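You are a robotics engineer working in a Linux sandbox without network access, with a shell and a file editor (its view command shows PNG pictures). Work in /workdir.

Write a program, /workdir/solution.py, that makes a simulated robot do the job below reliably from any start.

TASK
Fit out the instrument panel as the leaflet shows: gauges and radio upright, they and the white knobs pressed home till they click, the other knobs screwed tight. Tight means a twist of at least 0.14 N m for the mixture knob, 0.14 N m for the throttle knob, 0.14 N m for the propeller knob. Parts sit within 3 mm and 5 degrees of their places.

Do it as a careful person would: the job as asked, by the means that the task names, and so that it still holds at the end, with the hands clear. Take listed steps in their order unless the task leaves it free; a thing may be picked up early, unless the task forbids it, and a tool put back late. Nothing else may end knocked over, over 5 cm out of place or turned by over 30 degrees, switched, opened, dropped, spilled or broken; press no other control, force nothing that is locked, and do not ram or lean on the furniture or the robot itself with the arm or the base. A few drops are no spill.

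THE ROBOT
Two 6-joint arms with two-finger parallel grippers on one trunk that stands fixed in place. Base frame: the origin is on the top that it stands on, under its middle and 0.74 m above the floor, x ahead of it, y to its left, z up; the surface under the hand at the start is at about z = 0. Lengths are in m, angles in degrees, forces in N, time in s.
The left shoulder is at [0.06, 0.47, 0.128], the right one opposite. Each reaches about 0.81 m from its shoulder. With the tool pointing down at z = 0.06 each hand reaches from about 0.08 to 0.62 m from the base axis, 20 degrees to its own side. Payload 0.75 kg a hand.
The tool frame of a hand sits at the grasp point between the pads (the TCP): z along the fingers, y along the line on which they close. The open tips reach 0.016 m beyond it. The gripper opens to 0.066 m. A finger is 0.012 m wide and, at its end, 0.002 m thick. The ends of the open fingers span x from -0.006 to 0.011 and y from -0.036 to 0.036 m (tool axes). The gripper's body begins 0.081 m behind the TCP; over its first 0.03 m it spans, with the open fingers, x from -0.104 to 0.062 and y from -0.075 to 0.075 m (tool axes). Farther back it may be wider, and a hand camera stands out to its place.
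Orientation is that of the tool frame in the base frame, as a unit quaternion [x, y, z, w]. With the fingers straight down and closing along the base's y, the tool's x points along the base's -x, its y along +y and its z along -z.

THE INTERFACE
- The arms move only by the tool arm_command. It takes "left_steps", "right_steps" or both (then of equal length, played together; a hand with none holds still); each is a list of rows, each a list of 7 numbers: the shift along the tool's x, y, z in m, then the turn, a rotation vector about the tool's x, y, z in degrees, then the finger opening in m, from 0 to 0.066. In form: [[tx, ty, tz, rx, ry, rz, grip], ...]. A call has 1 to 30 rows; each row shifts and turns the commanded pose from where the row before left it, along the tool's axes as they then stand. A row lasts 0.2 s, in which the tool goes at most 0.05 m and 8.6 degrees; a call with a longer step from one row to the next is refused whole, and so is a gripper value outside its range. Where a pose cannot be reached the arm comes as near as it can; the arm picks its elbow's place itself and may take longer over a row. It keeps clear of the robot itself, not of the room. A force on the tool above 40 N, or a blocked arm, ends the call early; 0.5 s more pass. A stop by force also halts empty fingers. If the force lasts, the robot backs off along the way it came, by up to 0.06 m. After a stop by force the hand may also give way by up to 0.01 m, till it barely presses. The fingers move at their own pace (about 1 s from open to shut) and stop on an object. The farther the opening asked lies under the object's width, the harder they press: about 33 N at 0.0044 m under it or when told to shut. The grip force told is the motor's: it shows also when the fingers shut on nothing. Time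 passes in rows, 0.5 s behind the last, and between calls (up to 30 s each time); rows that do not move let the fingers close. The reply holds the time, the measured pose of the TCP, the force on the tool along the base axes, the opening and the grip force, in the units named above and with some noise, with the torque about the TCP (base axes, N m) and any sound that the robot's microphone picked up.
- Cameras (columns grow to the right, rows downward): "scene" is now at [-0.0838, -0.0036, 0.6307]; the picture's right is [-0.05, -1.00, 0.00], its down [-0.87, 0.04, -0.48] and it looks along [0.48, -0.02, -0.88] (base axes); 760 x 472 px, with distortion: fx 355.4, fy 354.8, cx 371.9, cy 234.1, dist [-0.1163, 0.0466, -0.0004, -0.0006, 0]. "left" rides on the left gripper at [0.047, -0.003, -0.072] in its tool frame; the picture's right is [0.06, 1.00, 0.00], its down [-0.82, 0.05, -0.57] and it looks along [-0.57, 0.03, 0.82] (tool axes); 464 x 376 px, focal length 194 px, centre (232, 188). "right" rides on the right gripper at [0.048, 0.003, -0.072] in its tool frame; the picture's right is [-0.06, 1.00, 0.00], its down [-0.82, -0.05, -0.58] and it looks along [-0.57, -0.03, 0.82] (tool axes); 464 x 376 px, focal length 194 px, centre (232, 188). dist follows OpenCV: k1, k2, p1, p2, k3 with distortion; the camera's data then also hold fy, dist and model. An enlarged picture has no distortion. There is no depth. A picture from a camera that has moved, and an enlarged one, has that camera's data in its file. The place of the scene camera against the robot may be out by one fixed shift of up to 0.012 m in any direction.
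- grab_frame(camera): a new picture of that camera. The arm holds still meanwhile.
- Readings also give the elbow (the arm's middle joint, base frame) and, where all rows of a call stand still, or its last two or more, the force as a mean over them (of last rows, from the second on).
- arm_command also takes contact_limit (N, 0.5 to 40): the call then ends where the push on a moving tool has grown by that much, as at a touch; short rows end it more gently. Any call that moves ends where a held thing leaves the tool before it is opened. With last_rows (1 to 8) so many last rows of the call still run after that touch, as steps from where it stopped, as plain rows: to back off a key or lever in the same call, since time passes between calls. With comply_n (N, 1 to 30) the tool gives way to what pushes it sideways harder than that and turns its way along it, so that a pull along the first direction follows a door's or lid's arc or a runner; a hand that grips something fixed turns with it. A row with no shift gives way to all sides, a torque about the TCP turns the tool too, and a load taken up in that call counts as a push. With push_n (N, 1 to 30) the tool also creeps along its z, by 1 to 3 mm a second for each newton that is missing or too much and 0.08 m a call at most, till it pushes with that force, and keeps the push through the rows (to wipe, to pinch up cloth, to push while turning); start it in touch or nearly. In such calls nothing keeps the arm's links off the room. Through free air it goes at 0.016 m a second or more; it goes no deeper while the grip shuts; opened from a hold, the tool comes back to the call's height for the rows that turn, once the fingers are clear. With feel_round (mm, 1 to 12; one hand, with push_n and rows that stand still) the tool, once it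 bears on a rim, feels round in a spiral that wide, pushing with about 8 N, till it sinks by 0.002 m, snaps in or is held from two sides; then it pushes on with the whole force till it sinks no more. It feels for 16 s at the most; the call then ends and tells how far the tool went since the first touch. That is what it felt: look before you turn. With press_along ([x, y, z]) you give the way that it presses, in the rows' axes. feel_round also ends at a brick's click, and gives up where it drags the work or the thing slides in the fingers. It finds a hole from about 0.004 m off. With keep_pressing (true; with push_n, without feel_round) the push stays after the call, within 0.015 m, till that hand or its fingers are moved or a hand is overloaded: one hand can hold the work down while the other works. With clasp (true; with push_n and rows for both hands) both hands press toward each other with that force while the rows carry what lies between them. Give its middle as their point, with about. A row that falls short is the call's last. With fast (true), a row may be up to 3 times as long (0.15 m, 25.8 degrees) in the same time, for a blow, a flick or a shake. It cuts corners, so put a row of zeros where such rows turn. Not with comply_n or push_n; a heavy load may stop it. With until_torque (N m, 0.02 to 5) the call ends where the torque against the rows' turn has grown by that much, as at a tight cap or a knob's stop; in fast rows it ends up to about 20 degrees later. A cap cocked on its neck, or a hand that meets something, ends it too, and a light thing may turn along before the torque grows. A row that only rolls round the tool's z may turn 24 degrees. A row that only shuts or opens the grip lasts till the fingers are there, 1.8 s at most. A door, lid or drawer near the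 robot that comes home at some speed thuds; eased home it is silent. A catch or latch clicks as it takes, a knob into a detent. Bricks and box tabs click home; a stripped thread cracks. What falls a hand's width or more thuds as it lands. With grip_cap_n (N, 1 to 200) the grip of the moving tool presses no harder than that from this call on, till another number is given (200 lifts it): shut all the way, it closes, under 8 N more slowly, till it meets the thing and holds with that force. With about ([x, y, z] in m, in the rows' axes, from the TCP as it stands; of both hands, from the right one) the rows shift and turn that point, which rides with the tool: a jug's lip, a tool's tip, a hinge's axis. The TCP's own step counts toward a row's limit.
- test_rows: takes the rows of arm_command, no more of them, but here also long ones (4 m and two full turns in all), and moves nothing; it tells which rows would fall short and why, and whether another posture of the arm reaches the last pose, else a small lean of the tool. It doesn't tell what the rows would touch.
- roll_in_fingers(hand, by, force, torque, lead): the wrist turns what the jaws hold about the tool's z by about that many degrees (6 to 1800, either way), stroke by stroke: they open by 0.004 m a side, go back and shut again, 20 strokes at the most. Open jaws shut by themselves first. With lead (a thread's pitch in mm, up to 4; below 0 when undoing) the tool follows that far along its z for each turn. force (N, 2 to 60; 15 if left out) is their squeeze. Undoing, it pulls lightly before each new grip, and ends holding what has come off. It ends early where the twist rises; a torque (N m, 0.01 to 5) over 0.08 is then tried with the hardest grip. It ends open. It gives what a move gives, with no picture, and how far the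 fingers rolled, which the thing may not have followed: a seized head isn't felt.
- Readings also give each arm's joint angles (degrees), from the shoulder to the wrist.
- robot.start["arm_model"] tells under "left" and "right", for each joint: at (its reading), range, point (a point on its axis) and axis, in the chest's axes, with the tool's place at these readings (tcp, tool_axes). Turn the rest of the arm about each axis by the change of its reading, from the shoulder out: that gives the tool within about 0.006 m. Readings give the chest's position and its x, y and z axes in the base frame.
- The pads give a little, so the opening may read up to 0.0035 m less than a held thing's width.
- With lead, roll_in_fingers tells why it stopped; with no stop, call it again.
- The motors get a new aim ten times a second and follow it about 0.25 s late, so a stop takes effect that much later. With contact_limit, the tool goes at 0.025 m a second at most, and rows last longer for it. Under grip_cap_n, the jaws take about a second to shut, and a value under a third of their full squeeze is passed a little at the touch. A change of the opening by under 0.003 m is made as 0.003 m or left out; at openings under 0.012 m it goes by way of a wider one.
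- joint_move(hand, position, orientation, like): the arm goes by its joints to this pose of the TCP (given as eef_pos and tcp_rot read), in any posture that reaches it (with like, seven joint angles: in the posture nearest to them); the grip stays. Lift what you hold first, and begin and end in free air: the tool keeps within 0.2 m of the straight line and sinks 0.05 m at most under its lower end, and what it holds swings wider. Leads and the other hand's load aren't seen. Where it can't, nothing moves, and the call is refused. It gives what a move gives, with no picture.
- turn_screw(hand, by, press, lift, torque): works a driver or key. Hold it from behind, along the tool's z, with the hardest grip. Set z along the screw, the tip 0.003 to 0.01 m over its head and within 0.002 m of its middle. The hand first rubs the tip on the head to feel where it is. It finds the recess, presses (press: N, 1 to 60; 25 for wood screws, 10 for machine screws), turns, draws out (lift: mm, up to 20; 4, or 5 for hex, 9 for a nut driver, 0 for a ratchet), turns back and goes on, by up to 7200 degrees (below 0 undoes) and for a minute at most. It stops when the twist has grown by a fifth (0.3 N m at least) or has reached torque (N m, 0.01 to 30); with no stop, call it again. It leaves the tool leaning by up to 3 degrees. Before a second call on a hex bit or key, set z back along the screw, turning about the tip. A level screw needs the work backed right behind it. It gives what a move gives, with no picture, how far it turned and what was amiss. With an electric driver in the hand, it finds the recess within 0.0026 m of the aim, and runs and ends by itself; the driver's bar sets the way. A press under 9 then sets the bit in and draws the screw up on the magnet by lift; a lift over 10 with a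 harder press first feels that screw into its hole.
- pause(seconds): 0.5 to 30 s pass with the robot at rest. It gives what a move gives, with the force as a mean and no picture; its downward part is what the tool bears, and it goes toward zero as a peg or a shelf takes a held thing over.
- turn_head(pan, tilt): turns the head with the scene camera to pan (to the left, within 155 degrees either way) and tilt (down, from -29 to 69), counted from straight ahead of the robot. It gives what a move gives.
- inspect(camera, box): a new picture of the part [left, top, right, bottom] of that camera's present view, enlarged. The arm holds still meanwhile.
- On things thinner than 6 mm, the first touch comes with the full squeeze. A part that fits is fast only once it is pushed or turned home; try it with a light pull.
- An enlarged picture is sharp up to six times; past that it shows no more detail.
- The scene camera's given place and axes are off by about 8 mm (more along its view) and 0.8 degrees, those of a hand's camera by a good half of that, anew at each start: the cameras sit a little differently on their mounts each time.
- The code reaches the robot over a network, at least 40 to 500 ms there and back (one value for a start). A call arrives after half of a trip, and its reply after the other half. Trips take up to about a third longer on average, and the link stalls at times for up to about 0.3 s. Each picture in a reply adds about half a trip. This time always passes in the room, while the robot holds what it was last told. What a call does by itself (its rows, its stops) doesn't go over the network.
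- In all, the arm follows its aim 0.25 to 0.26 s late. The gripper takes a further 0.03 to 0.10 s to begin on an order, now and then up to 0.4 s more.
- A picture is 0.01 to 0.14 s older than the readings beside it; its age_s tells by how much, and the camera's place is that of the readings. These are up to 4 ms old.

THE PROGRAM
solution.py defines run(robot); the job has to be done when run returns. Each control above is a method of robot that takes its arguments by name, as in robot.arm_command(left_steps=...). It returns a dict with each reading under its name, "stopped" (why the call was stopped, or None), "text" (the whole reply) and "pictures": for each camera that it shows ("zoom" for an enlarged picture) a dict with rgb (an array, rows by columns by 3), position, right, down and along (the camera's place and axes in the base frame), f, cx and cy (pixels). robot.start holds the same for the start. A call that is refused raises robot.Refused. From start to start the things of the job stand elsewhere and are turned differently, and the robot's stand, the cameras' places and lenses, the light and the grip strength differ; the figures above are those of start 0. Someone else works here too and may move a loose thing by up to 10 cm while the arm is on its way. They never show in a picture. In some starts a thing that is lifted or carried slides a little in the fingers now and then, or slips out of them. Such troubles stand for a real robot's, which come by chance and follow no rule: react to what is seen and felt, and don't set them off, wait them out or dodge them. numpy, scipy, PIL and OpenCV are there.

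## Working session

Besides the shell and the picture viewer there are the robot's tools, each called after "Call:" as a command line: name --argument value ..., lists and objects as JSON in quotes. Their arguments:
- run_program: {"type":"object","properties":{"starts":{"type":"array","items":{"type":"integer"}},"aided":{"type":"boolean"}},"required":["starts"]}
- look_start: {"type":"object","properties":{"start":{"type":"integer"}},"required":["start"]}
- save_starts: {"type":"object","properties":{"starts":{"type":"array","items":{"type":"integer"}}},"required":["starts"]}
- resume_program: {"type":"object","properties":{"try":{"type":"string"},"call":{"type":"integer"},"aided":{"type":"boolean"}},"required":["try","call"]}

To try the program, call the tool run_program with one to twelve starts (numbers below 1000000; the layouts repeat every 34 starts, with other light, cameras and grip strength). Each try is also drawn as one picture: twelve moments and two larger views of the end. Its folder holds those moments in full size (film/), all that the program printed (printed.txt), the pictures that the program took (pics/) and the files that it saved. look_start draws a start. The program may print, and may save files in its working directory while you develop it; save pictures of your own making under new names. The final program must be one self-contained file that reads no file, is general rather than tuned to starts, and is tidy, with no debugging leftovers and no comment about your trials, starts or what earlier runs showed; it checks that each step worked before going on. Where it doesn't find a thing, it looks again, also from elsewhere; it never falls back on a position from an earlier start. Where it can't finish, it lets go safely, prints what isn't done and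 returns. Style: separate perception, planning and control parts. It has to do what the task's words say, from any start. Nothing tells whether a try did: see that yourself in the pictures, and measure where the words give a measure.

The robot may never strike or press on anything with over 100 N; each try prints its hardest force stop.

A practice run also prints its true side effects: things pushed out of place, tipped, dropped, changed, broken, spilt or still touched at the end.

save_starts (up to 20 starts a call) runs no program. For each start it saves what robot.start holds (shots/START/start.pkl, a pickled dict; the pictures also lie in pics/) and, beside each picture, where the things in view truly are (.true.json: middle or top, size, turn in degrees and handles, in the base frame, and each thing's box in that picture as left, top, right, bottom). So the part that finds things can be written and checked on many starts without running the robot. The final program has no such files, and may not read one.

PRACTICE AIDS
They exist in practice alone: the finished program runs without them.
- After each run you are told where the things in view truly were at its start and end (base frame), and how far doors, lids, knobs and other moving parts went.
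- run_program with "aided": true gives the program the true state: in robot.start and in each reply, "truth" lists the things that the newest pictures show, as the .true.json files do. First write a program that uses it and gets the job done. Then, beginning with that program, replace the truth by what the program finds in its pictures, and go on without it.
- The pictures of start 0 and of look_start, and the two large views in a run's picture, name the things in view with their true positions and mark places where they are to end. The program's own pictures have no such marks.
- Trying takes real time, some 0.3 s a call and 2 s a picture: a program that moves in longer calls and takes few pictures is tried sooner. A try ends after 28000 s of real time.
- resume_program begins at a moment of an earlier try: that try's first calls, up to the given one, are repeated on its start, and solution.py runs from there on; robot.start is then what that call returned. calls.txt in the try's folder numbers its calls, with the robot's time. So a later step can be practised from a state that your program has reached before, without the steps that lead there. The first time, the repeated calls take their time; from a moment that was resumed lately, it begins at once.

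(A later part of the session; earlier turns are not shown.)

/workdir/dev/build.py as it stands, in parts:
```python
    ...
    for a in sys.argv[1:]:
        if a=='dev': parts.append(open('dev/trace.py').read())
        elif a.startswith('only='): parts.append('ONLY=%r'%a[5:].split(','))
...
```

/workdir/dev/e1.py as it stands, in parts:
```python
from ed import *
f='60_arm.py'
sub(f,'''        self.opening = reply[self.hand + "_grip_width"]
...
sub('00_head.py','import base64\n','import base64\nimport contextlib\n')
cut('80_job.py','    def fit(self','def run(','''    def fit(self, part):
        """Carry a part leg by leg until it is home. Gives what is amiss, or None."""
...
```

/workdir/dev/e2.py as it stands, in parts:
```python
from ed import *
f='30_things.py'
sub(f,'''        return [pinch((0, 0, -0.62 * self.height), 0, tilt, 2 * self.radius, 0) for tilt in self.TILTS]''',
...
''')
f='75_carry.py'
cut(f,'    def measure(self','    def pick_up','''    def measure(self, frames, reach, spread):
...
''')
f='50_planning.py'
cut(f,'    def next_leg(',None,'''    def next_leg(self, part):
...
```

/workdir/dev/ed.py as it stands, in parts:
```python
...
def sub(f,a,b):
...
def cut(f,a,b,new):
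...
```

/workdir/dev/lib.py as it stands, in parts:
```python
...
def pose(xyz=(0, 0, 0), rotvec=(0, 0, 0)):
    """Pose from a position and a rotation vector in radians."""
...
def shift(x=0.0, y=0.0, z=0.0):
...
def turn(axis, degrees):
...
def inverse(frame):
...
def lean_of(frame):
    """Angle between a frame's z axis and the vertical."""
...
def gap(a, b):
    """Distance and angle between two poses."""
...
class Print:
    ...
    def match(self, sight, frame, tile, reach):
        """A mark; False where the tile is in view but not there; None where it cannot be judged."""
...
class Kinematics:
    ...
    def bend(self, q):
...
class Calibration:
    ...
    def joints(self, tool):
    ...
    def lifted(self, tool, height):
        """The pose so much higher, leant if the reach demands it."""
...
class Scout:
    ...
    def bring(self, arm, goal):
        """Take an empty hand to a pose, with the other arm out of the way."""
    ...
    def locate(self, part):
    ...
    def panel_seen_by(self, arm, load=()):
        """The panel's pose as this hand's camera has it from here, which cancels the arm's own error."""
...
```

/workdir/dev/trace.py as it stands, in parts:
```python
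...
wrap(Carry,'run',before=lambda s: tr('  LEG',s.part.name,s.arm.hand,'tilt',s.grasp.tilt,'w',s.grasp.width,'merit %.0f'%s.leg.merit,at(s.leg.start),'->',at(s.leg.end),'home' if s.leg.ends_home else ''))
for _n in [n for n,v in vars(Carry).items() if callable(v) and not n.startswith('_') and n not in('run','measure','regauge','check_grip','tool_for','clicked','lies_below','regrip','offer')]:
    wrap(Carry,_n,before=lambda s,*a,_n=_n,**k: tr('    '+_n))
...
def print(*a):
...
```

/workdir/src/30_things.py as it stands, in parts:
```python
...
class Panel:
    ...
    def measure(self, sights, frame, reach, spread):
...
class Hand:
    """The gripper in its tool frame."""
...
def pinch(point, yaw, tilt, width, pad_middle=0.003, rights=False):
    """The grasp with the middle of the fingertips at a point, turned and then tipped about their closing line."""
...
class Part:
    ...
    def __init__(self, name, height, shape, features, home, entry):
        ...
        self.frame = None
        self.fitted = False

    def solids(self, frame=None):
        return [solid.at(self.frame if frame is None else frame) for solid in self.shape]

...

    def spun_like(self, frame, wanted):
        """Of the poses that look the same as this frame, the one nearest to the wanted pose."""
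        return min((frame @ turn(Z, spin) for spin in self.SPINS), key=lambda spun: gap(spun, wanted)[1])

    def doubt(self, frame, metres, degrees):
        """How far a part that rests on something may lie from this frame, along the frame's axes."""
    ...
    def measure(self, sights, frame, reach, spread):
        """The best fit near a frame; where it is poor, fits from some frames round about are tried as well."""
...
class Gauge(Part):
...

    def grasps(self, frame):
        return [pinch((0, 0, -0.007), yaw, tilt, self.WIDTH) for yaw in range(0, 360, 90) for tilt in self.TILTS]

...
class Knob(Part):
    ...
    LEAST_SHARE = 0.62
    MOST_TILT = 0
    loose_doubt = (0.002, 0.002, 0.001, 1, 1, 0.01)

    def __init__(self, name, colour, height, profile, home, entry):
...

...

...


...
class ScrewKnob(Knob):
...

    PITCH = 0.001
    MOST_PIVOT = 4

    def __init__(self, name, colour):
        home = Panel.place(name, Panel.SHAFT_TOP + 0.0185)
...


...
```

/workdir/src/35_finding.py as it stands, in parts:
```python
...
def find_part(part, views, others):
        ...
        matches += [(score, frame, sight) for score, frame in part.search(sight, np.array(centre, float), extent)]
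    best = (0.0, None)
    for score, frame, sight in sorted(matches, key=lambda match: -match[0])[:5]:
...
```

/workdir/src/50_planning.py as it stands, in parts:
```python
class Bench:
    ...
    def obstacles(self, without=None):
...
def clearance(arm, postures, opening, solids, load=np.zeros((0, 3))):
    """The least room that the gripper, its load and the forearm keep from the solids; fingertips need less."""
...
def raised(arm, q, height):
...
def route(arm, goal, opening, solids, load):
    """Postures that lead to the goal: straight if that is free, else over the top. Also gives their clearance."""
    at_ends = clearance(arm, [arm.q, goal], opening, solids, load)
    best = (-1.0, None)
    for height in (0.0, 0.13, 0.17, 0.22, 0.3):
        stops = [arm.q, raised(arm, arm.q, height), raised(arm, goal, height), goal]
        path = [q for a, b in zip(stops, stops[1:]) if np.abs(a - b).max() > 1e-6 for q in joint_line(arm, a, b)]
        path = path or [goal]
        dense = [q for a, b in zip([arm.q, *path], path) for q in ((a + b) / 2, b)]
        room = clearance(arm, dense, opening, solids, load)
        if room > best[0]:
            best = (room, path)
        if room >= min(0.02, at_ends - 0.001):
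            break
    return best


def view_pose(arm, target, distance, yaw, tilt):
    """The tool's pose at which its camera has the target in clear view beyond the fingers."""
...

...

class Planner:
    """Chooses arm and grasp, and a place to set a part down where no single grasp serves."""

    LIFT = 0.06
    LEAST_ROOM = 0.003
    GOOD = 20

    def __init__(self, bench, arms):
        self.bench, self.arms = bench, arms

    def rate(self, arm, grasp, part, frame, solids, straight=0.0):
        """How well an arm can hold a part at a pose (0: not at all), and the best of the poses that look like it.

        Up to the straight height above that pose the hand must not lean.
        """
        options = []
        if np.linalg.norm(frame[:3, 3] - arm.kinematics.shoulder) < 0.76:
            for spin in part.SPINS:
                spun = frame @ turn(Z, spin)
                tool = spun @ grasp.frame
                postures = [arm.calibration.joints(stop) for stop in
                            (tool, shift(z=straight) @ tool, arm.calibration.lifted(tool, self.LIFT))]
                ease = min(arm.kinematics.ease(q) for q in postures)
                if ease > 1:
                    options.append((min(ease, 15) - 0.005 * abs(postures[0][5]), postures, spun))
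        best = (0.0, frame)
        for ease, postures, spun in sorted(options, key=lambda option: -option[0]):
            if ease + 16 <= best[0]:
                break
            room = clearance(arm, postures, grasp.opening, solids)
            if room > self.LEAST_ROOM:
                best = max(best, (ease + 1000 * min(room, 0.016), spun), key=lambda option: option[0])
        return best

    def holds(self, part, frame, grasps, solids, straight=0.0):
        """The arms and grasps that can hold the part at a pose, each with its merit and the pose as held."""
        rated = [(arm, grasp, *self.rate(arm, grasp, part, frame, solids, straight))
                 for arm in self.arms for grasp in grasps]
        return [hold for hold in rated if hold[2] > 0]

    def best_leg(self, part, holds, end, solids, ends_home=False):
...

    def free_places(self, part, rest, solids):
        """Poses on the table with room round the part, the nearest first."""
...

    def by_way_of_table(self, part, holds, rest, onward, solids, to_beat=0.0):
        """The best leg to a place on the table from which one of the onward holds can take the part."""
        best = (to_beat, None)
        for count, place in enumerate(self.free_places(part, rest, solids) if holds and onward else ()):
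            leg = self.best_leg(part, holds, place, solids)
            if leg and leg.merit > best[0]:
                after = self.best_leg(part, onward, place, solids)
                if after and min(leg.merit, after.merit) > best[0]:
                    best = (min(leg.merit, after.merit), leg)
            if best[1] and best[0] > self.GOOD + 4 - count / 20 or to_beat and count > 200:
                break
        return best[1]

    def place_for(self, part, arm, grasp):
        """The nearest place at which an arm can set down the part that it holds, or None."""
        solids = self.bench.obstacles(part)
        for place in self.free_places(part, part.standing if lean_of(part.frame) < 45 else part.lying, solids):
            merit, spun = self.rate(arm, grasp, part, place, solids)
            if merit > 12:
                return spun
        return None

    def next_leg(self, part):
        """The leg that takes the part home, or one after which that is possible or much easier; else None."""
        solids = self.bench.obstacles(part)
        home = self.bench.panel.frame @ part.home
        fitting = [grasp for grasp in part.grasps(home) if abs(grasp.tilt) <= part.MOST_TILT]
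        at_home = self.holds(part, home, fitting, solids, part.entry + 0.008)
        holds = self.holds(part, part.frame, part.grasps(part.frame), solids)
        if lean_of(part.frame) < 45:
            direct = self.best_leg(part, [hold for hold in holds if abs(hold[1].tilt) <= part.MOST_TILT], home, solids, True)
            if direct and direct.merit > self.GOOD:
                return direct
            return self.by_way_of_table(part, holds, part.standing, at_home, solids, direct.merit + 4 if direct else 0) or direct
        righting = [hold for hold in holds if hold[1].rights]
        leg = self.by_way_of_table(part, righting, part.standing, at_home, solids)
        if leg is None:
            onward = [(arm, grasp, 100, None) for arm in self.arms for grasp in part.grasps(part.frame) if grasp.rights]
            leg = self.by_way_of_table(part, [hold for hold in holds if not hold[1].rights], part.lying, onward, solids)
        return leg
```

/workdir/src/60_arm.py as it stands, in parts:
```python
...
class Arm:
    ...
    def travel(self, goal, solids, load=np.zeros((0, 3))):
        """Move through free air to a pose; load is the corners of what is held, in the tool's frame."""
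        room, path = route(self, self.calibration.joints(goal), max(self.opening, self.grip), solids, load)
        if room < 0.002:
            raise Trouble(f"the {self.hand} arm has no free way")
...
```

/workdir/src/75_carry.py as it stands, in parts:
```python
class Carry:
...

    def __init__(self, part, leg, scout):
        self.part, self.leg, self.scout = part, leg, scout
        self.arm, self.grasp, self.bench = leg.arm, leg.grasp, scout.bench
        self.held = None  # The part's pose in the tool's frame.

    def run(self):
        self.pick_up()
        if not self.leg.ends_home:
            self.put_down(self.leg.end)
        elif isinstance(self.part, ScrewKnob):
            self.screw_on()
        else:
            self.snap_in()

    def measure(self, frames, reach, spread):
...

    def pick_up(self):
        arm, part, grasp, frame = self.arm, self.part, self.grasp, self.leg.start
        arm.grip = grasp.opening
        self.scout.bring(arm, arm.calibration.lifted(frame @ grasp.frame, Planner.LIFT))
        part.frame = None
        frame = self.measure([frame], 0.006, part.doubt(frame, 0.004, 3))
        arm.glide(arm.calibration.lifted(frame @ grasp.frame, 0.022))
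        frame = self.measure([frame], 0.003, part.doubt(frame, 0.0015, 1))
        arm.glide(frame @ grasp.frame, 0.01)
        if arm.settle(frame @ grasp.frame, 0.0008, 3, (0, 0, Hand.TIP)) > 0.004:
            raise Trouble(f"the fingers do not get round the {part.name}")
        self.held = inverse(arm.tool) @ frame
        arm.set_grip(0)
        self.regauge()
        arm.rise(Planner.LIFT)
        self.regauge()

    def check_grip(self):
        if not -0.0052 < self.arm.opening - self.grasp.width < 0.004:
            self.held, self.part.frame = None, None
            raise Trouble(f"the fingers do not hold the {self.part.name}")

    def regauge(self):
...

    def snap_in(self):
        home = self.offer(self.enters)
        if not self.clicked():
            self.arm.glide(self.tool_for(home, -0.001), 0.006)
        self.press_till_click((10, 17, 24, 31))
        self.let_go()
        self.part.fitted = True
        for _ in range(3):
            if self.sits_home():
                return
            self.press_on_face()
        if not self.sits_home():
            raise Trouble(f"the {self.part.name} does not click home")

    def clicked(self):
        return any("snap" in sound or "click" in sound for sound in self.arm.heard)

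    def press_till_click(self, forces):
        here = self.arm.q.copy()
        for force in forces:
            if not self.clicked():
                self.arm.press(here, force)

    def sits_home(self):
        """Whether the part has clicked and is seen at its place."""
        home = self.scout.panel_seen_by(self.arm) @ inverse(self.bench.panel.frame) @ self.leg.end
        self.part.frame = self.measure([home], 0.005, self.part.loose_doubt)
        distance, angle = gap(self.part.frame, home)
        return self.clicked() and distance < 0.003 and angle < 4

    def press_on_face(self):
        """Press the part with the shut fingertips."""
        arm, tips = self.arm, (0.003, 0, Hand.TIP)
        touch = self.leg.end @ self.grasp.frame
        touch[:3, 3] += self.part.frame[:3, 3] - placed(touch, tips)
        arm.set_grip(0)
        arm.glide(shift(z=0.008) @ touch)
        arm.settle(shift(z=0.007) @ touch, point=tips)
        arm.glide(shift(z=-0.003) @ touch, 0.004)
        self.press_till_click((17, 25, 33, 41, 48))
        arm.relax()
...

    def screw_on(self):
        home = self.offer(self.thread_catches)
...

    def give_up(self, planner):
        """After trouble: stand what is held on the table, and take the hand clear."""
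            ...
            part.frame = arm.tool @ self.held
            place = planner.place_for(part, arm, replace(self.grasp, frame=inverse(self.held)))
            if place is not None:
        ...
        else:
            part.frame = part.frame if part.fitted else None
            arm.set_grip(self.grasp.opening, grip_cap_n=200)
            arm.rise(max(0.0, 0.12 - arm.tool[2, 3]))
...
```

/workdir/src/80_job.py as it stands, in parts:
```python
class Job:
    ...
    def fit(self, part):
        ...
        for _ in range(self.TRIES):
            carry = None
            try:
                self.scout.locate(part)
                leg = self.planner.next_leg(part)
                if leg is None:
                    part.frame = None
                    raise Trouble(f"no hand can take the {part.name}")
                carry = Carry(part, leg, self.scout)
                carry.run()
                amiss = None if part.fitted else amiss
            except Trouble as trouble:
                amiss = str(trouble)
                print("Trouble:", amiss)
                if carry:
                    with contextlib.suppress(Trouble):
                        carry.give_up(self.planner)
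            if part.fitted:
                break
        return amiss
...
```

```bash
cd /workdir/dev; python3 - <<'E'
from ed import *
cut('50_planning.py','class Planner:','    def free_places','''class Planner:
    """Chooses arm and grasp, and a place to set a part down where no single grasp serves."""

    LIFT = 0.06
    # The room wanted round the hand; the lesser figures eat into its margins, for a part that lies hemmed in.
    ROOMS = (0.003, -0.002, -0.008)
    GOOD = 20

    def __init__(self, bench, arms):
        self.bench, self.arms = bench, arms
        self.failures = []

    def avoid(self, arm, tool):
        """Think less of holds like this one from now on."""
        self.failures.append((arm, tool))

    def dislike(self, arm, tool):
        return 6 * sum(other is arm and np.less(gap(tool, failed), (0.02, 20)).all() for other, failed in self.failures)

    def rate(self, arm, grasp, part, frame, solids, is_home=False, least_room=ROOMS[0]):
        """How well an arm can hold a part at a pose (0: not at all), and the best of the poses that look like it."""
        options = []
        if np.linalg.norm(frame[:3, 3] - arm.kinematics.shoulder) < 0.76:
            for spin in part.SPINS:
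                spun = frame @ turn(Z, spin)
                tool = spun @ grasp.frame
                stops = tool, shift(z=(part.entry + 0.008) * is_home) @ tool, arm.calibration.lifted(tool, self.LIFT)
                postures = [arm.calibration.joints(stop) for stop in stops]
                ease, twist = min(map(arm.kinematics.ease, postures)), arm.kinematics.sense * postures[0][5]
                if ease > 1:
                    dislike = self.dislike(arm, tool) + (part.awkwardness(twist) if is_home else 0.005 * abs(twist))
                    options.append((min(ease, 15) - dislike, postures, spun))
        best = (0.0, frame)
        for ease, postures, spun in sorted(options, key=lambda option: -option[0]):
            if best[0] > max(0, ease + 15.99):
                break
            room = clearance(arm, postures, grasp.opening, solids)
            if room > least_room:
                best = max(best, (max(0.1, ease + 1000 * min(room, 0.016)), spun), key=lambda option: option[0])
        return best

    def holds(self, part, frame, grasps, solids, **options):
        """The arms and grasps that can hold the part at a pose, each with its merit and the pose as held."""
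        rated = [(arm, grasp, *self.rate(arm, grasp, part, frame, solids, **options))
                 for arm in self.arms for grasp in grasps]
        return [hold for hold in rated if hold[2] > 0]

    def best_leg(self, part, holds, end, solids, ends_home=False):
        legs = []
        for arm, grasp, merit, start in holds:
            end_merit, spun = self.rate(arm, grasp, part, end, solids, ends_home)
            if end_merit > 0:
                merit = 0.7 * min(merit, end_merit) + 0.3 * max(merit, end_merit)
                legs.append(Leg(arm, grasp, start, spun, ends_home, merit * (1 - abs(grasp.tilt) / 270)))
        return max(legs, key=lambda leg: leg.merit, default=None)

''')
cut('50_planning.py','    def by_way_of_table',None,'''    def by_way_of_table(self, part, holds, rest, onward, solids, to_beat=0.0):
        """The best leg to a place on the table from which one of the onward holds can take the part."""
        if not holds or not onward:
            return None
        best, enough = (to_beat, None), min(self.GOOD + 4, 0.7 * max(hold[2] for hold in holds) + 6)
        for count, place in enumerate(self.free_places(part, rest, solids)):
            leg = self.best_leg(part, holds, place, solids)
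            if leg and leg.merit > best[0]:
                after = self.best_leg(part, onward, place, solids)
                if after and min(leg.merit, after.merit) > best[0]:
                    best = (min(leg.merit, after.merit), leg)
            if best[1] and best[0] > enough - count / 20 or to_beat and count > 200:
                break
        return best[1]

    def place_for(self, part, arm, grasp):
        """The nearest place at which an arm can set down the part that it holds, or None."""
        solids = self.bench.obstacles(part)
        for place in self.free_places(part, part.standing if lean_of(part.frame) < 45 else part.lying, solids):
            merit, spun = self.rate(arm, grasp, part, place, solids)
            if merit > 12:
                return spun
        return None

    def next_leg(self, part):
        """The leg that takes the part home, or one after which that is possible or much easier; else None."""
        solids = self.bench.obstacles(part)
        for room in self.ROOMS:
            holds = self.holds(part, part.frame, part.grasps(part.frame), solids, least_room=room)
            leg = self.leg_from(part, holds, solids)
            if leg:
                return leg
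        return None

    def leg_from(self, part, holds, solids):
        home = self.bench.panel.frame @ part.home
        fitting = [grasp for grasp in part.grasps(home) if abs(grasp.tilt) <= part.MOST_TILT]
        at_home = self.holds(part, home, fitting, solids, is_home=True)
        if lean_of(part.frame) < 45:
            upright_enough = [hold for hold in holds if abs(hold[1].tilt) <= part.MOST_TILT]
            direct = self.best_leg(part, upright_enough, home, solids, True)
            if direct and direct.merit > self.GOOD:
                return direct
            to_beat = direct.merit + 4 if direct else 0
            return self.by_way_of_table(part, holds, part.standing, at_home, solids, to_beat) or direct
        righting = [hold for hold in holds if hold[1].rights]
        moving = [hold for hold in holds if not hold[1].rights]
        onward = [(arm, grasp, 100, None) for arm in self.arms for grasp in part.grasps(part.frame) if grasp.rights]
        return (self.by_way_of_table(part, righting, part.standing, at_home, solids)
                or self.by_way_of_table(part, moving, part.lying, onward, solids))

    def presser(self, part):
        """The arm and the tool's pose that press best on a fitted part: fingers upright, elbow well bent."""
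        solids, face, options = self.bench.obstacles(part), (self.bench.panel.frame @ part.home)[:3, 3], []
        for arm, yaw, tilt in itertools.product(self.arms, range(0, 360, 30), (0, 12, 24)):
            tool = pinch(face, yaw, tilt, 0).frame
            q = arm.calibration.joints(tool)
            if arm.kinematics.ease(q) > 1 and clearance(arm, [q], 0, solids) > 0:
                merit = min(arm.kinematics.bend(q), 70) - 1.5 * tilt - 0.05 * abs(q[5]) - self.dislike(arm, tool)
                options.append((merit, arm, tool))
        if not options:
            raise Trouble(f"no hand can press on the {part.name}")
        return max(options, key=lambda option: option[0])[1:]
''')
cut('50_planning.py','    at_ends = clearance','def view_pose','''    at_ends = clearance(arm, [arm.q, goal], opening, solids, load)
    best = (max(-0.01, min(0.002, at_ends - 0.002)), None)
    for height in (0.0, 0.13, 0.17, 0.22, 0.3):
        stops = [arm.q, raised(arm, arm.q, height), raised(arm, goal, height), goal]
        path = [q for a, b in zip(stops, stops[1:]) if np.abs(a - b).max() > 1e-6 for q in joint_line(arm, a, b)]
        path = path or [goal]
        dense = [q for a, b in zip([arm.q, *path], path) for q in ((a + b) / 2, b)]
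        room = clearance(arm, dense, opening, solids, load)
        if room > best[0]:
            best = (room, path)
        if room >= min(0.02, at_ends - 0.001):
            break
    return best[1]


''')
sub('50_planning.py','straight if that is free, else over the top. Also gives their clearance.','straight if that is free, else over the top; None if there is no way.')
sub('60_arm.py','''        room, path = route(self, self.calibration.joints(goal), max(self.opening, self.grip), solids, load)
        if room < 0.002:''','''        path = route(self, self.calibration.joints(goal), max(self.opening, self.grip), solids, load)
        if path is None:''')
# parts
sub('30_things.py','''        self.fitted = False

''','''        self.fitted = False
        self.decoys = []  # Places where it seemed to lie, but the hand did not find it.

''')
sub('30_things.py','''    def spun_like(self, frame, wanted):
        """Of the poses that look the same as this frame, the one nearest to the wanted pose."""
        return min((frame @ turn(Z, spin) for spin in self.SPINS), key=lambda spun: gap(spun, wanted)[1])
''','''    def awkwardness(self, twist):
        """What speaks against fitting the part with the last joint at this angle."""
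        return 0.005 * abs(twist)
''')
sub('30_things.py','''    def grasps(self, frame):
        return [pinch((0, 0, -0.0115''','''    def awkwardness(self, twist):
        """The hand strays most along the arm; fingers that close that way keep the knob from swinging."""
        return 0.07 * np.clip(min(abs(twist - best) for best in self.BEST_TWISTS) - 15, 0, 75)

    def grasps(self, frame):
        return [pinch((0, 0, -0.0115''')
sub('30_things.py','''    MOST_TILT = 0
''','''    MOST_TILT = 0
    BEST_TWISTS = (-90, 90)
''')
sub('30_things.py','''    MOST_PIVOT = 4
''','''    MOST_PIVOT = 4
    BEST_TWISTS = (-90,)
''')
cut('35_finding.py','    best = (0.0, None)',None,'''    best = (0.7 + part.LEAST_SHARE, None)
    for score, frame, sight in sorted(matches, key=lambda match: -match[0])[:5]:
        if score > 0.45 and all(solid.distance(frame[:3, 3]) > 0 for solid in others):
            fit = part.measure([sight], frame, 0.006, part.doubt(frame, 0.005, 6))
            score += fit.share - 0.15 * min(2, sum(gap(fit.frame, decoy)[0] < 0.02 for decoy in part.decoys))
            if fit.agreeing >= 3 and score > best[0]:
                best = (score, fit.frame)
    return best[1]
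''')
# carry
sub('75_carry.py','''    def __init__(self, part, leg, scout):
        self.part, self.leg, self.scout = part, leg, scout
''','''    def __init__(self, part, leg, scout, planner):
        self.part, self.leg, self.scout, self.planner = part, leg, scout, planner
''')
sub('75_carry.py','''tool's frame.

    def run''','''tool's frame.
        self.clicked = False

    def run''')
cut('75_carry.py','    def pick_up','    def check_grip','''    def pick_up(self):
        arm, part, grasp = self.arm, self.part, self.grasp
        arm.grip = grasp.opening
        self.scout.bring(arm, arm.calibration.lifted(self.leg.start @ grasp.frame, Planner.LIFT))
        try:
            part.frame = self.measure([self.leg.start], 0.006, part.doubt(self.leg.start, 0.004, 3))
            arm.glide(arm.calibration.lifted(part.frame @ grasp.frame, 0.022))
            part.frame = self.measure([part.frame], 0.003, part.doubt(part.frame, 0.0015, 1))
        except Trouble:
            part.decoys.append(part.frame)
            part.frame = None
            raise
        arm.glide(part.frame @ grasp.frame, 0.01)
        if all(arm.settle(part.frame @ grasp.frame, 0.0008, 3, (0, 0, Hand.TIP)) > 0.004 for _ in range(2)):
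            raise Trouble(f"the fingers do not get round the {part.name}")
        self.held, part.frame = inverse(arm.tool) @ part.frame, None
        arm.set_grip(0)
        self.regauge()
        arm.rise(Planner.LIFT)
        self.regauge()

''')
sub('75_carry.py','''        self.pick_up()
        if not self.leg.ends_home:
            self.put_down(self.leg.end)
        elif isinstance(self.part, ScrewKnob):
            self.screw_on()
        else:
            self.snap_in()
''','''        where = self.leg.start
        try:
            self.pick_up()
            where = self.leg.end
            if not self.leg.ends_home:
                self.put_down(self.leg.end)
            elif isinstance(self.part, ScrewKnob):
                self.screw_on()
            else:
                self.snap_in()
        except Trouble:
            self.planner.avoid(self.leg.arm, where @ self.grasp.frame)
            with contextlib.suppress(Trouble):
                self.give_up()
            raise
''')
cut('75_carry.py','    def snap_in','    def screw_on','''    def snap_in(self):
        home = self.offer(self.enters)
        if not self.has_clicked():
            self.arm.glide(self.tool_for(home, -0.001), 0.006)
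        self.press_till_click((10, 17, 24))
        self.let_go()
        self.part.fitted = True
        for _ in range(4):
            if self.sits_home():
                return
            self.press_on_face()
        if not self.sits_home():
            raise Trouble(f"the {self.part.name} does not click home")

    def has_clicked(self):
        self.clicked |= any("snap" in sound or "click" in sound for sound in self.arm.heard)
        return self.clicked

    def press_till_click(self, forces):
        here = self.arm.q.copy()
        for force in forces:
            if not self.has_clicked():
                self.arm.press(here, force)

    def sits_home(self):
        """Whether the part has clicked and is seen at its place."""
        home = self.scout.panel_seen_by(self.arm) @ inverse(self.bench.panel.frame) @ self.leg.end
        self.part.frame = self.measure([home], 0.005, self.part.loose_doubt)
        distance, angle = gap(self.part.frame, home)
        return self.has_clicked() and distance < 0.003 and angle < 4

    def press_on_face(self):
        """Press the part with the shut fingertips of the hand that stands best for it."""
        arm, touch = self.planner.presser(self.part)
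        self.planner.avoid(arm, touch)
        self.arm, arm.grip = arm, 0.0
        arm.heard.clear()
        self.scout.bring(arm, arm.calibration.lifted(touch, 0.03))
        touch = self.scout.panel_seen_by(arm) @ inverse(self.bench.panel.frame) @ touch
        proud = max(0.0, self.part.frame[2, 3] - self.leg.end[2, 3])
        arm.glide(shift(z=proud + 0.008) @ touch)
        arm.settle(shift(z=proud + 0.007) @ touch, point=(0, 0, Hand.TIP))
        arm.glide(shift(z=-0.003) @ touch, 0.004)
        self.press_till_click((17, 25, 33, 41, 48))
        arm.relax()
        arm.rise(0.05)
        arm.set_grip(0.04)
        arm.reset_aim()

''')
sub('75_carry.py','def give_up(self, planner):','def give_up(self):')
sub('75_carry.py','planner.place_for(','self.planner.place_for(')
sub('75_carry.py','''            part.frame = part.frame if part.fitted else None
''','')
cut('80_job.py','            carry = None','            if part.fitted:\n                break','''            try:
                self.scout.locate(part)
                leg = self.planner.next_leg(part)
                if leg is None:
                    part.frame = None
                    raise Trouble(f"no hand can take the {part.name}")
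                Carry(part, leg, self.scout, self.planner).run()
                amiss = None if part.fitted else amiss
            except Trouble as trouble:
                amiss = str(trouble)
                print("Trouble:", amiss)
''')
sub('dev/trace.py',"'clicked',","'has_clicked',")
E
python3 build.py; grep -n "spun_like" ../src/*; (python3 t_plan.py 5 12 19 9 1 & python3 t_plan.py 3 22 27 31 20; wait)
```

```text
5 airs:l-24(20) hori:l0(27) alti:l-12(25) turn:l0(27) head:l0(26) clim:l-12(13) radi:r32(26)r-12(24) volu:r0(30)l0(27) tuni:r24(28)r0(24) mixt:r0(30) prop:r0(30) thro:r0(30) 7
12 airs:l0(27) hori:l0(27) alti:l-12(25) turn:l0(27) head:l-12(25) clim:l0(27) radi:r48(24)r-12(24) volu:r0(30)l0(27) tuni:l0(11) mixt:r0(30) prop:r0(30) thro:r0(30) 5
3 airs:l-24(23) hori:r-24(19) alti:l0(30)r-24(22) turn:l-12(25) head:l-24(23) clim:l0(30)l0(30)r-12(24) radi:r0(30)r32(26)r0(27) volu:r0(23) tuni:r0(27) mixt:r0(30) prop:r0(30) thro:r0(30) 18
19 airs:l-24(23) hori:l-12(25)l35(21) alti:r-12(24) turn:l-12(25) head:l24(23) clim:l0(30)r-24(21) radi:r12(10)r48(21)r0(26) volu:r0(27) tuni:r0(27) mixt:r0(30) prop:r24(28)r0(30) thro:r0(30) 12
9 airs:l0(27) hori:l-12(25) alti:r-12(24) turn:l0(27) head:l0(26) clim:l-24(21) radi:r40(25)r0(27) volu:r35(20)r0(27) tuni:r0(27) mixt:l12(22)r0(26) prop:r0(22) thro:r0(30) 4
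22 airs:l-12(25) hori:l0(26) alti:l12(25) turn:l0(27) head:l0(27) clim:l0(27) radi:r32(26)l35(21) volu:r35(19)r-12(29)l0(26) tuni:r0(30)l0(26) mixt:l0(24) prop:l0(23) thro:l0(22) 10
27 airs:l-24(23) hori:l0(30)r24(23) alti:l-12(29)r-24(21) turn:l0(21) head:l0(30)l24(23) clim:r0(27) radi:r40(25)r0(26) volu:r0(27) tuni:r0(27) mixt:r24(28)r0(30) prop:r0(30) thro:r24(28)r0(30) 9
1 airs:r-24(23) hori:l0(30)r-24(22) alti:l0(30)r-24(23) turn:r0(27) head:l-24(22) clim:l0(30)r-24(23) radi:r32(23)r0(26) volu:r0(27) tuni:r0(21) mixt:r0(30) prop:r12(20)r0(25) thro:r0(30) 11
31 airs:l-24(23) hori:r12(25) alti:r-24(23) turn:l-12(25) head:l24(23) clim:r0(26) radi:r32(26)r0(26) volu:r12(17)r0(21) tuni:r0(27) mixt:r0(30) prop:r35(26)r0(30) thro:r0(30) 3
20 airs:l-24(23) hori:r-12(22) alti:r0(26) turn:l-12(25) head:l24(23) clim:r0(27) radi:r32(26)r0(26) volu:r24(25)r0(27) tuni:r0(27) mixt:r0(30) prop:r0(30) thro:r0(28) 2
```

```bash
cd /workdir/dev; python3 build.py dev; python3 -m pyflakes lib.py 2>/dev/null | head
```

```text
(no output)
```

Call:
run_program --starts '[1,3,5,9,12,19,22,26]' --aided true

```text
start 1: the program ran to its end; ended at 1051 s after 662 calls; force stops 1, the hardest at 44 N; side effects: none; picture: runs/023_start1/film.png
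truly, at the start (base frame, m): airspeed gauge middle [0.215, 0.129, 0.017], turned -74.0 degrees; horizon gauge middle [0.374, 0.128, 0.023], turned 128.0 degrees; altitude gauge middle [0.212, 0.302, 0.02], turned -24.0 degrees; turn gauge middle [0.103, -0.135, 0.018], turned -65.0 degrees; heading gauge middle [0.114, 0.256, 0.021], turned -24.0 degrees; climb gauge middle [0.257, 0.217, 0.015], turned 107.0 degrees; radio module middle [0.357, -0.518, 0.016], turned 108.0 degrees; radio knob middle [0.441, -0.186, 0.007], turned 78.0 degrees; radio knob middle [0.478, -0.267, 0.007], turned 164.0 degrees; mixture knob middle [0.395, -0.423, 0.01], turned 152.0 degrees; throttle knob middle [0.281, -0.578, 0.01], turned 162.0 degrees; propeller knob middle [0.154, -0.362, 0.01], turned -18.0 degrees; magnifying glass middle [0.69, 0.38, 0.009], turned -78.0 degrees; leaflet middle [0.626, -0.233, 0.133], turned -95.0 degrees
truly, at the end (base frame, m): airspeed gauge middle [0.366, -0.032, 0.047], turned -90.0 degrees; horizon gauge middle [0.366, -0.108, 0.041], turned -90.0 degrees; altitude gauge middle [0.366, -0.184, 0.044], turned -90.0 degrees; turn gauge middle [0.288, -0.032, 0.045], turned -90.0 degrees; heading gauge middle [0.288, -0.108, 0.042], turned -90.0 degrees; climb gauge middle [0.288, -0.184, 0.048], turned -90.0 degrees; radio module middle [0.212, -0.108, 0.049], turned -90.0 degrees; radio knob middle [0.212, -0.148, 0.07], turned -134.0 degrees; radio knob middle [0.212, -0.068, 0.07], turned 162.0 degrees; mixture knob middle [0.224, -0.272, 0.084], turned -63.0 degrees; throttle knob middle [0.364, -0.272, 0.084], turned -48.0 degrees; propeller knob middle [0.294, -0.272, 0.084], turned 98.0 degrees
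512 Trouble: the fingers do not get round the propeller knob

start 3: the program ran to its end; ended at 1163 s after 781 calls; force stops 3, the hardest at 41 N; side effects: none; picture: runs/023_start3/film.png
truly, at the start (base frame, m): airspeed gauge middle [0.445, 0.123, 0.017], turned -47.0 degrees; horizon gauge middle [0.028, -0.096, 0.023], turned 88.0 degrees; altitude gauge middle [0.322, 0.198, 0.02], turned -150.0 degrees; turn gauge middle [0.501, 0.266, 0.018], turned -104.0 degrees; heading gauge middle [0.135, 0.175, 0.021], turned -135.0 degrees; climb gauge middle [0.294, 0.292, 0.015], turned 7.0 degrees; radio module middle [0.251, -0.615, 0.016], turned 58.0 degrees; radio knob middle [0.063, -0.159, 0.007], turned 71.0 degrees; radio knob middle [0.139, -0.318, 0.007], turned 172.0 degrees; mixture knob middle [0.456, -0.232, 0.01], turned 108.0 degrees; throttle knob middle [0.347, -0.486, 0.01], turned -14.0 degrees; propeller knob middle [0.268, -0.392, 0.01], turned -41.0 degrees; leaflet middle [0.623, -0.034, 0.133], turned -91.0 degrees
truly, at the end (base frame, m): airspeed gauge middle [0.366, -0.032, 0.047], turned -90.0 degrees; horizon gauge middle [0.366, -0.108, 0.041], turned -90.0 degrees; altitude gauge middle [0.366, -0.184, 0.044], turned -90.0 degrees; turn gauge middle [0.288, -0.032, 0.045], turned -90.0 degrees; heading gauge middle [0.288, -0.108, 0.042], turned -89.0 degrees; climb gauge middle [0.288, -0.184, 0.048], turned -90.0 degrees; radio module middle [0.212, -0.108, 0.049], turned -90.0 degrees; radio knob middle [0.212, -0.148, 0.07], turned 132.0 degrees; radio knob middle [0.212, -0.068, 0.07], turned -6.0 degrees; mixture knob middle [0.224, -0.272, 0.084], turned 77.0 degrees; throttle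 knob middle [0.364, -0.272, 0.084], turned 108.0 degrees; propeller knob middle [0.294, -0.272, 0.084], turned 81.0 degrees
236 Trouble: the heading gauge is not where the hand expects it
435 Trouble: the right arm was stopped: stopped in row 15 (right hand): the held thing left the tool; the commanded pose is now the measured one
780 Trouble: the fingers do not hold the throttle knob
780 Not done: the throttle knob: the fingers do not hold the throttle knob

start 5: the program ran to its end; ended at 949 s after 662 calls; force stops 1, the hardest at 40 N; side effects: none; picture: runs/023_start5/film.png
truly, at the start (base frame, m): airspeed gauge middle [0.463, 0.02, 0.017], turned 7.0 degrees; horizon gauge middle [0.304, 0.523, 0.023], turned -5.0 degrees; altitude gauge middle [0.264, 0.322, 0.02], turned 137.0 degrees; turn gauge middle [0.122, 0.223, 0.018], turned -92.0 degrees; heading gauge middle [0.241, 0.439, 0.021], turned -167.0 degrees; climb gauge middle [0.594, 0.328, 0.015], turned -17.0 degrees; radio module middle [0.163, -0.246, 0.016], turned -129.0 degrees; radio knob middle [0.083, -0.332, 0.007], turned -118.0 degrees; radio knob middle [0.289, -0.242, 0.007], turned 126.0 degrees; mixture knob middle [0.327, -0.359, 0.01], turned -57.0 degrees; throttle knob middle [0.258, -0.332, 0.01], turned 53.0 degrees; propeller knob middle [0.491, -0.146, 0.01], turned -167.0 degrees; leaflet middle [0.636, 0.053, 0.133], turned -86.0 degrees; mug middle [0.69, -0.51, 0.048], turned -110.0 degrees
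truly, at the end (base frame, m): airspeed gauge middle [0.366, 0.168, 0.047], turned -90.0 degrees; horizon gauge middle [0.366, 0.092, 0.041], turned -90.0 degrees; altitude gauge middle [0.366, 0.016, 0.044], turned -90.0 degrees; turn gauge middle [0.288, 0.168, 0.045], turned -90.0 degrees; heading gauge middle [0.288, 0.092, 0.042], turned -90.0 degrees; climb gauge middle [0.288, 0.016, 0.048], turned -90.0 degrees; radio module middle [0.212, 0.092, 0.049], turned -90.0 degrees; radio knob middle [0.212, 0.132, 0.07], turned 65.0 degrees; radio knob middle [0.212, 0.052, 0.07], turned 69.0 degrees; mixture knob middle [0.224, -0.072, 0.084], turned 64.0 degrees; throttle knob middle [0.364, -0.072, 0.084], turned 172.0 degrees; propeller knob middle [0.294, -0.072, 0.084], turned -98.0 degrees
51 Trouble: the fingers do not hold the airspeed gauge
97 Trouble: the fingers do not hold the airspeed gauge

start 9: the program ran to its end; ended at 1051 s after 660 calls; force stops 3, the hardest at 40 N; side effects: none; picture: runs/023_start9/film.png
truly, at the start (base frame, m): airspeed gauge middle [0.266, 0.384, 0.017], turned -149.0 degrees; horizon gauge middle [0.117, 0.18, 0.023], turned -62.0 degrees; altitude gauge middle [0.474, -0.049, 0.02], turned -115.0 degrees; turn gauge middle [0.497, 0.283, 0.018], turned 96.0 degrees; heading gauge middle [0.129, 0.298, 0.021], turned 87.0 degrees; climb gauge middle [0.219, 0.186, 0.015], turned -76.0 degrees; radio module middle [0.515, -0.335, 0.016], turned -178.0 degrees; radio knob middle [0.054, -0.232, 0.007], turned 97.0 degrees; radio knob middle [0.036, -0.354, 0.007], turned 43.0 degrees; mixture knob middle [0.083, -0.028, 0.01], turned 92.0 degrees; throttle knob middle [0.242, -0.354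, 0.01], turned -39.0 degrees; propeller knob middle [0.187, -0.372, 0.01], turned -78.0 degrees; leaflet middle [0.658, -0.031, 0.133], turned -90.0 degrees
truly, at the end (base frame, m): airspeed gauge middle [0.366, 0.068, 0.047], turned -90.0 degrees; horizon gauge middle [0.366, -0.008, 0.041], turned -91.0 degrees; altitude gauge middle [0.366, -0.084, 0.044], turned -90.0 degrees; turn gauge middle [0.288, 0.068, 0.045], turned -90.0 degrees; heading gauge middle [0.288, -0.008, 0.042], turned -90.0 degrees; climb gauge middle [0.288, -0.084, 0.048], turned -90.0 degrees; radio module middle [0.212, -0.008, 0.049], turned -90.0 degrees; radio knob middle [0.212, 0.032, 0.07], turned 157.0 degrees; radio knob middle [0.212, -0.048, 0.07], turned 119.0 degrees; mixture knob middle [0.224, -0.172, 0.084], turned -90.0 degrees; throttle knob middle [0.364, -0.172, 0.084], turned 51.0 degrees; propeller knob middle [0.294, -0.172, 0.084], turned -19.0 degrees
111 Trouble: the altitude gauge is not where the hand expects it

start 12: the program crashed; ended at 697 s after 440 calls; force stops 27, the hardest at 53 N; side effects: dash tuner2 is still touched; picture: runs/023_start12/film.png
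truly, at the start (base frame, m): airspeed gauge middle [0.338, 0.393, 0.017], turned -141.0 degrees; horizon gauge middle [0.268, 0.29, 0.023], turned 113.0 degrees; altitude gauge middle [0.25, 0.505, 0.02], turned -65.0 degrees; turn gauge middle [0.161, 0.323, 0.018], turned 175.0 degrees; heading gauge middle [0.063, 0.104, 0.021], turned -96.0 degrees; climb gauge middle [0.528, 0.393, 0.015], turned -160.0 degrees; radio module middle [0.403, -0.233, 0.016], turned -128.0 degrees; radio knob middle [0.429, 0.013, 0.007], turned 100.0 degrees; radio knob middle [0.136, -0.22, 0.007], turned 105.0 degrees; mixture knob middle [0.198, -0.363, 0.01], turned -165.0 degrees; throttle knob middle [0.12, -0.279, 0.01], turned 55.0 degrees; propeller knob middle [0.302, -0.194, 0.01], turned -49.0 degrees; leaflet middle [0.653, 0.025, 0.133], turned -84.0 degrees
truly, at the end (base frame, m): airspeed gauge middle [0.366, 0.168, 0.047], turned -90.0 degrees; horizon gauge middle [0.366, 0.092, 0.041], turned -90.0 degrees; altitude gauge middle [0.366, 0.016, 0.044], turned -90.0 degrees; turn gauge middle [0.288, 0.168, 0.045], turned -90.0 degrees; heading gauge middle [0.288, 0.092, 0.042], turned -90.0 degrees; climb gauge middle [0.288, 0.016, 0.048], turned -90.0 degrees; radio module middle [0.212, 0.09, 0.064], turned -90.0 degrees; radio knob middle [0.222, 0.129, 0.122], turned -15.0 degrees; mixture knob middle [0.198, -0.363, 0.01], turned -165.0 degrees; throttle knob middle [0.12, -0.279, 0.01], turned 55.0 degrees; propeller knob middle [0.302, -0.194, 0.01], turned -49.0 degrees; leaflet middle [0.653, 0.025, 0.133], turned -84.0 degrees
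345 Trouble: the radio does not click home
345 Not done: the radio: the radio does not click home
406 Trouble: the volume knob has swung in the fingers
Traceback (most recent call last):
  File "solution.py", line 1562, in run
    self.snap_in()
    ~~~~~~~~~~~~^^
  File "solution.py", line 2081, in g
    r=f(self,*a,**k)
  File "solution.py", line 1694, in snap_in
    home = self.offer(self.enters)
  File "solution.py", line 1686, in offer
    home = self.line_up(offset)
  File "solution.py", line 2081, in g
    r=f(self,*a,**k)
  File "solution.py", line 1648, in line_up
    raise Trouble(f"the {part.name} has swung in the fingers")
<run_path>.Trouble: the volume knob has swung in the fingers

During handling of the above exception, another exception occurred:

Traceback (most recent call last):
  File "solution.py", line 2150, in run
    try: _run(R)
         ~~~~^^^
  File "solution.py", line 1858, in run
    Job(robot).work()
    ~~~~~~~~~~~~~~~^^
  File "solution.py", line 1851, in work
    amiss = self.fit(part)
  File "solution.py", line 2131, in fit
    STATES[n_()+BASE[0]]=state(self); tr('PART',part.name,'call',n_()+BASE[0],'t=%.0f'%LOG[0].time,'real %.0f'%(time.time()-T0)); r=_fit(self,part); LOG[0].save(); return r
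                                                                                                                                    ~~~~^^^^^^^^^^^
  File "solution.py", line 1835, in fit
    Carry(part, leg, self.scout, self.planner).run()
    ~~~~~~~~~~~~~~~~~~~~~~~~~~~~~~~~~~~~~~~~~~~~~~^^
  File "solution.py", line 2081, in g
    r=f(self,*a,**k)
  File "solution.py", line 1566, in run
    self.give_up()
    ~~~~~~~~~~~~^^
  File "solution.py", line 2081, in g
    r=f(self,*a,**k)
  File "solution.py", line 1793, in give_up
    place = self.planner.place_for(part, arm, replace(self.grasp, frame=inverse(self.held)))
  File "solution.py", line 1149, in place_for
    for place in self.free_places(part, part.standing if lean_of(part.frame) < 45 else part.lying, solids):
                                                                                       ^^^^^^^^^^
AttributeError: 'PushKnob' object has no attribute 'lying'

start 19: the program ran to its end; ended at 1187 s after 806 calls; force stops 12, the hardest at 50 N; side effects: none; picture: runs/023_start19/film.png
truly, at the start (base frame, m): airspeed gauge middle [0.24, 0.333, 0.017], turned -9.0 degrees; horizon gauge middle [0.531, 0.132, 0.023], turned 109.0 degrees; altitude gauge middle [0.467, -0.054, 0.02], turned -12.0 degrees; turn gauge middle [0.491, 0.291, 0.018], turned 66.0 degrees; heading gauge middle [0.115, 0.209, 0.021], turned -3.0 degrees; climb gauge middle [0.373, 0.169, 0.015], turned -74.0 degrees; radio module middle [0.449, -0.158, 0.016], turned 102.0 degrees; radio knob middle [0.487, -0.346, 0.007], turned 116.0 degrees; radio knob middle [0.477, -0.285, 0.007], turned -100.0 degrees; mixture knob middle [0.351, -0.386, 0.01], turned 18.0 degrees; throttle knob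 middle [0.121, -0.229, 0.01], turned 0.0 degrees; propeller knob middle [0.198, -0.445, 0.01], turned 108.0 degrees; leaflet middle [0.628, -0.154, 0.133], turned -91.0 degrees
truly, at the end (base frame, m): airspeed gauge middle [0.366, -0.032, 0.047], turned -90.0 degrees; horizon gauge middle [0.366, -0.108, 0.041], turned -90.0 degrees; altitude gauge middle [0.366, -0.184, 0.044], turned -90.0 degrees; turn gauge middle [0.288, -0.032, 0.045], turned -90.0 degrees; heading gauge middle [0.288, -0.108, 0.042], turned -90.0 degrees; climb gauge middle [0.288, -0.184, 0.048], turned -90.0 degrees; radio module middle [0.212, -0.108, 0.049], turned -90.0 degrees; radio knob middle [0.212, -0.068, 0.07], turned -66.0 degrees; radio knob middle [0.212, -0.148, 0.07], turned -101.0 degrees; mixture knob middle [0.224, -0.272, 0.084], turned 111.0 degrees; throttle knob middle [0.364, -0.272, 0.084], turned -59.0 degrees; propeller knob middle [0.294, -0.272, 0.084], turned 134.0 degrees
347 Trouble: the fingers do not get round the radio
362 Trouble: the fingers do not get round the radio
377 Trouble: the fingers do not get round the radio

start 22: the program ran to its end; ended at 815 s after 572 calls; force stops 1, the hardest at 40 N; side effects: none; picture: runs/023_start22/film.png
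truly, at the start (base frame, m): airspeed gauge middle [0.483, 0.09, 0.017], turned -152.0 degrees; horizon gauge middle [0.24, 0.411, 0.023], turned 49.0 degrees; altitude gauge middle [0.144, 0.341, 0.02], turned -167.0 degrees; turn gauge middle [0.373, 0.609, 0.018], turned -171.0 degrees; heading gauge middle [0.213, 0.564, 0.021], turned 42.0 degrees; climb gauge middle [0.338, 0.485, 0.015], turned -20.0 degrees; radio module middle [0.199, -0.248, 0.016], turned -76.0 degrees; radio knob middle [0.477, -0.171, 0.007], turned 140.0 degrees; radio knob middle [0.438, 0.004, 0.007], turned 23.0 degrees; mixture knob middle [0.09, -0.064, 0.01], turned -109.0 degrees; throttle knob middle [0.236, -0.064, 0.01], turned -20.0 degrees; propeller knob middle [0.083, 0.044, 0.01], turned -31.0 degrees; leaflet middle [0.648, 0.224, 0.133], turned -92.0 degrees
truly, at the end (base frame, m): airspeed gauge middle [0.366, 0.268, 0.047], turned -90.0 degrees; horizon gauge middle [0.366, 0.192, 0.041], turned -90.0 degrees; altitude gauge middle [0.366, 0.116, 0.044], turned -90.0 degrees; turn gauge middle [0.288, 0.268, 0.045], turned -89.0 degrees; heading gauge middle [0.288, 0.192, 0.042], turned -90.0 degrees; climb gauge middle [0.288, 0.116, 0.048], turned -90.0 degrees; radio module middle [0.212, 0.192, 0.049], turned -90.0 degrees; radio knob middle [0.212, 0.232, 0.07], turned 139.0 degrees; radio knob middle [0.212, 0.152, 0.07], turned -38.0 degrees; mixture knob middle [0.224, 0.028, 0.084], turned -19.0 degrees; throttle knob middle [0.364, 0.028, 0.084], turned 100.0 degrees; propeller knob middle [0.294, 0.028, 0.084], turned -32.0 degrees

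start 26: the program ran to its end; ended at 2842 s after 1660 calls; force stops 56, the hardest at 50 N; side effects: none; picture: runs/023_start26/film.png
truly, at the start (base frame, m): airspeed gauge middle [0.148, 0.195, 0.017], turned -28.0 degrees; horizon gauge middle [0.57, 0.268, 0.023], turned -22.0 degrees; altitude gauge middle [0.422, 0.175, 0.02], turned -178.0 degrees; turn gauge middle [0.266, 0.214, 0.018], turned 143.0 degrees; heading gauge middle [0.111, 0.295, 0.021], turned -36.0 degrees; climb gauge middle [0.262, 0.329, 0.015], turned -55.0 degrees; radio module middle [0.33, -0.49, 0.016], turned 50.0 degrees; radio knob middle [0.341, -0.277, 0.007], turned 27.0 degrees; radio knob middle [0.462, -0.028, 0.007], turned 28.0 degrees; mixture knob middle [0.48, -0.293, 0.01], turned 120.0 degrees; throttle knob middle [0.553, -0.313, 0.01], turned -105.0 degrees; propeller knob middle [0.126, -0.276, 0.01], turned -28.0 degrees; leaflet middle [0.641, -0.052, 0.133], turned -93.0 degrees
truly, at the end (base frame, m): airspeed gauge middle [0.366, 0.068, 0.047], turned -90.0 degrees; horizon gauge middle [0.366, -0.008, 0.041], turned -90.0 degrees; altitude gauge middle [0.366, -0.084, 0.044], turned -90.0 degrees; turn gauge middle [0.288, 0.068, 0.045], turned -90.0 degrees; heading gauge middle [0.288, -0.008, 0.042], turned -90.0 degrees; climb gauge middle [0.288, -0.084, 0.048], turned -90.0 degrees; radio module middle [0.212, -0.01, 0.063], turned -90.0 degrees; radio knob middle [0.212, 0.073, 0.059], turned 166.0 degrees; radio knob middle [0.117, 0.052, 0.009], turned -149.0 degrees; mixture knob middle [0.224, -0.172, 0.084], turned -150.0 degrees; throttle knob middle [0.364, -0.172, 0.084], turned 120.0 degrees; propeller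 knob middle [0.294, -0.172, 0.084], turned -6.0 degrees
52 Trouble: the airspeed gauge is not where the hand expects it
150 Trouble: the altitude gauge is not where the hand expects it
425 Trouble: the radio does not click home
425 Not done: the radio: the radio does not click home
485 Trouble: the volume knob has swung in the fingers
612 Trouble: the volume knob does not go on
652 Trouble: the volume knob has swung in the fingers
745 Trouble: the volume knob has swung in the fingers
788 Trouble: the volume knob has swung in the fingers
829 Trouble: the volume knob has swung in the fingers
855 Trouble: the volume knob has swung in the fingers
863 Trouble: the volume knob is not where the hand expects it
918 Trouble: the volume knob is nowhere to be seen
918 Not done: the volume knob: the volume knob is nowhere to be seen
973 Trouble: the tuning knob is nowhere to be seen
1028 Trouble: the tuning knob is nowhere to be seen
1083 Trouble: the tuning knob is nowhere to be seen
1098 Trouble: the tuning knob is not where the hand expects it
1153 Trouble: the tuning knob is nowhere to be seen
1208 Trouble: the tuning knob is nowhere to be seen
1263 Trouble: the tuning knob is nowhere to be seen
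1318 Trouble: the tuning knob is nowhere to be seen
1379 Trouble: the tuning knob is nowhere to be seen
1434 Trouble: the tuning knob is nowhere to be seen
1434 Not done: the tuning knob: the tuning knob is nowhere to be seen
```

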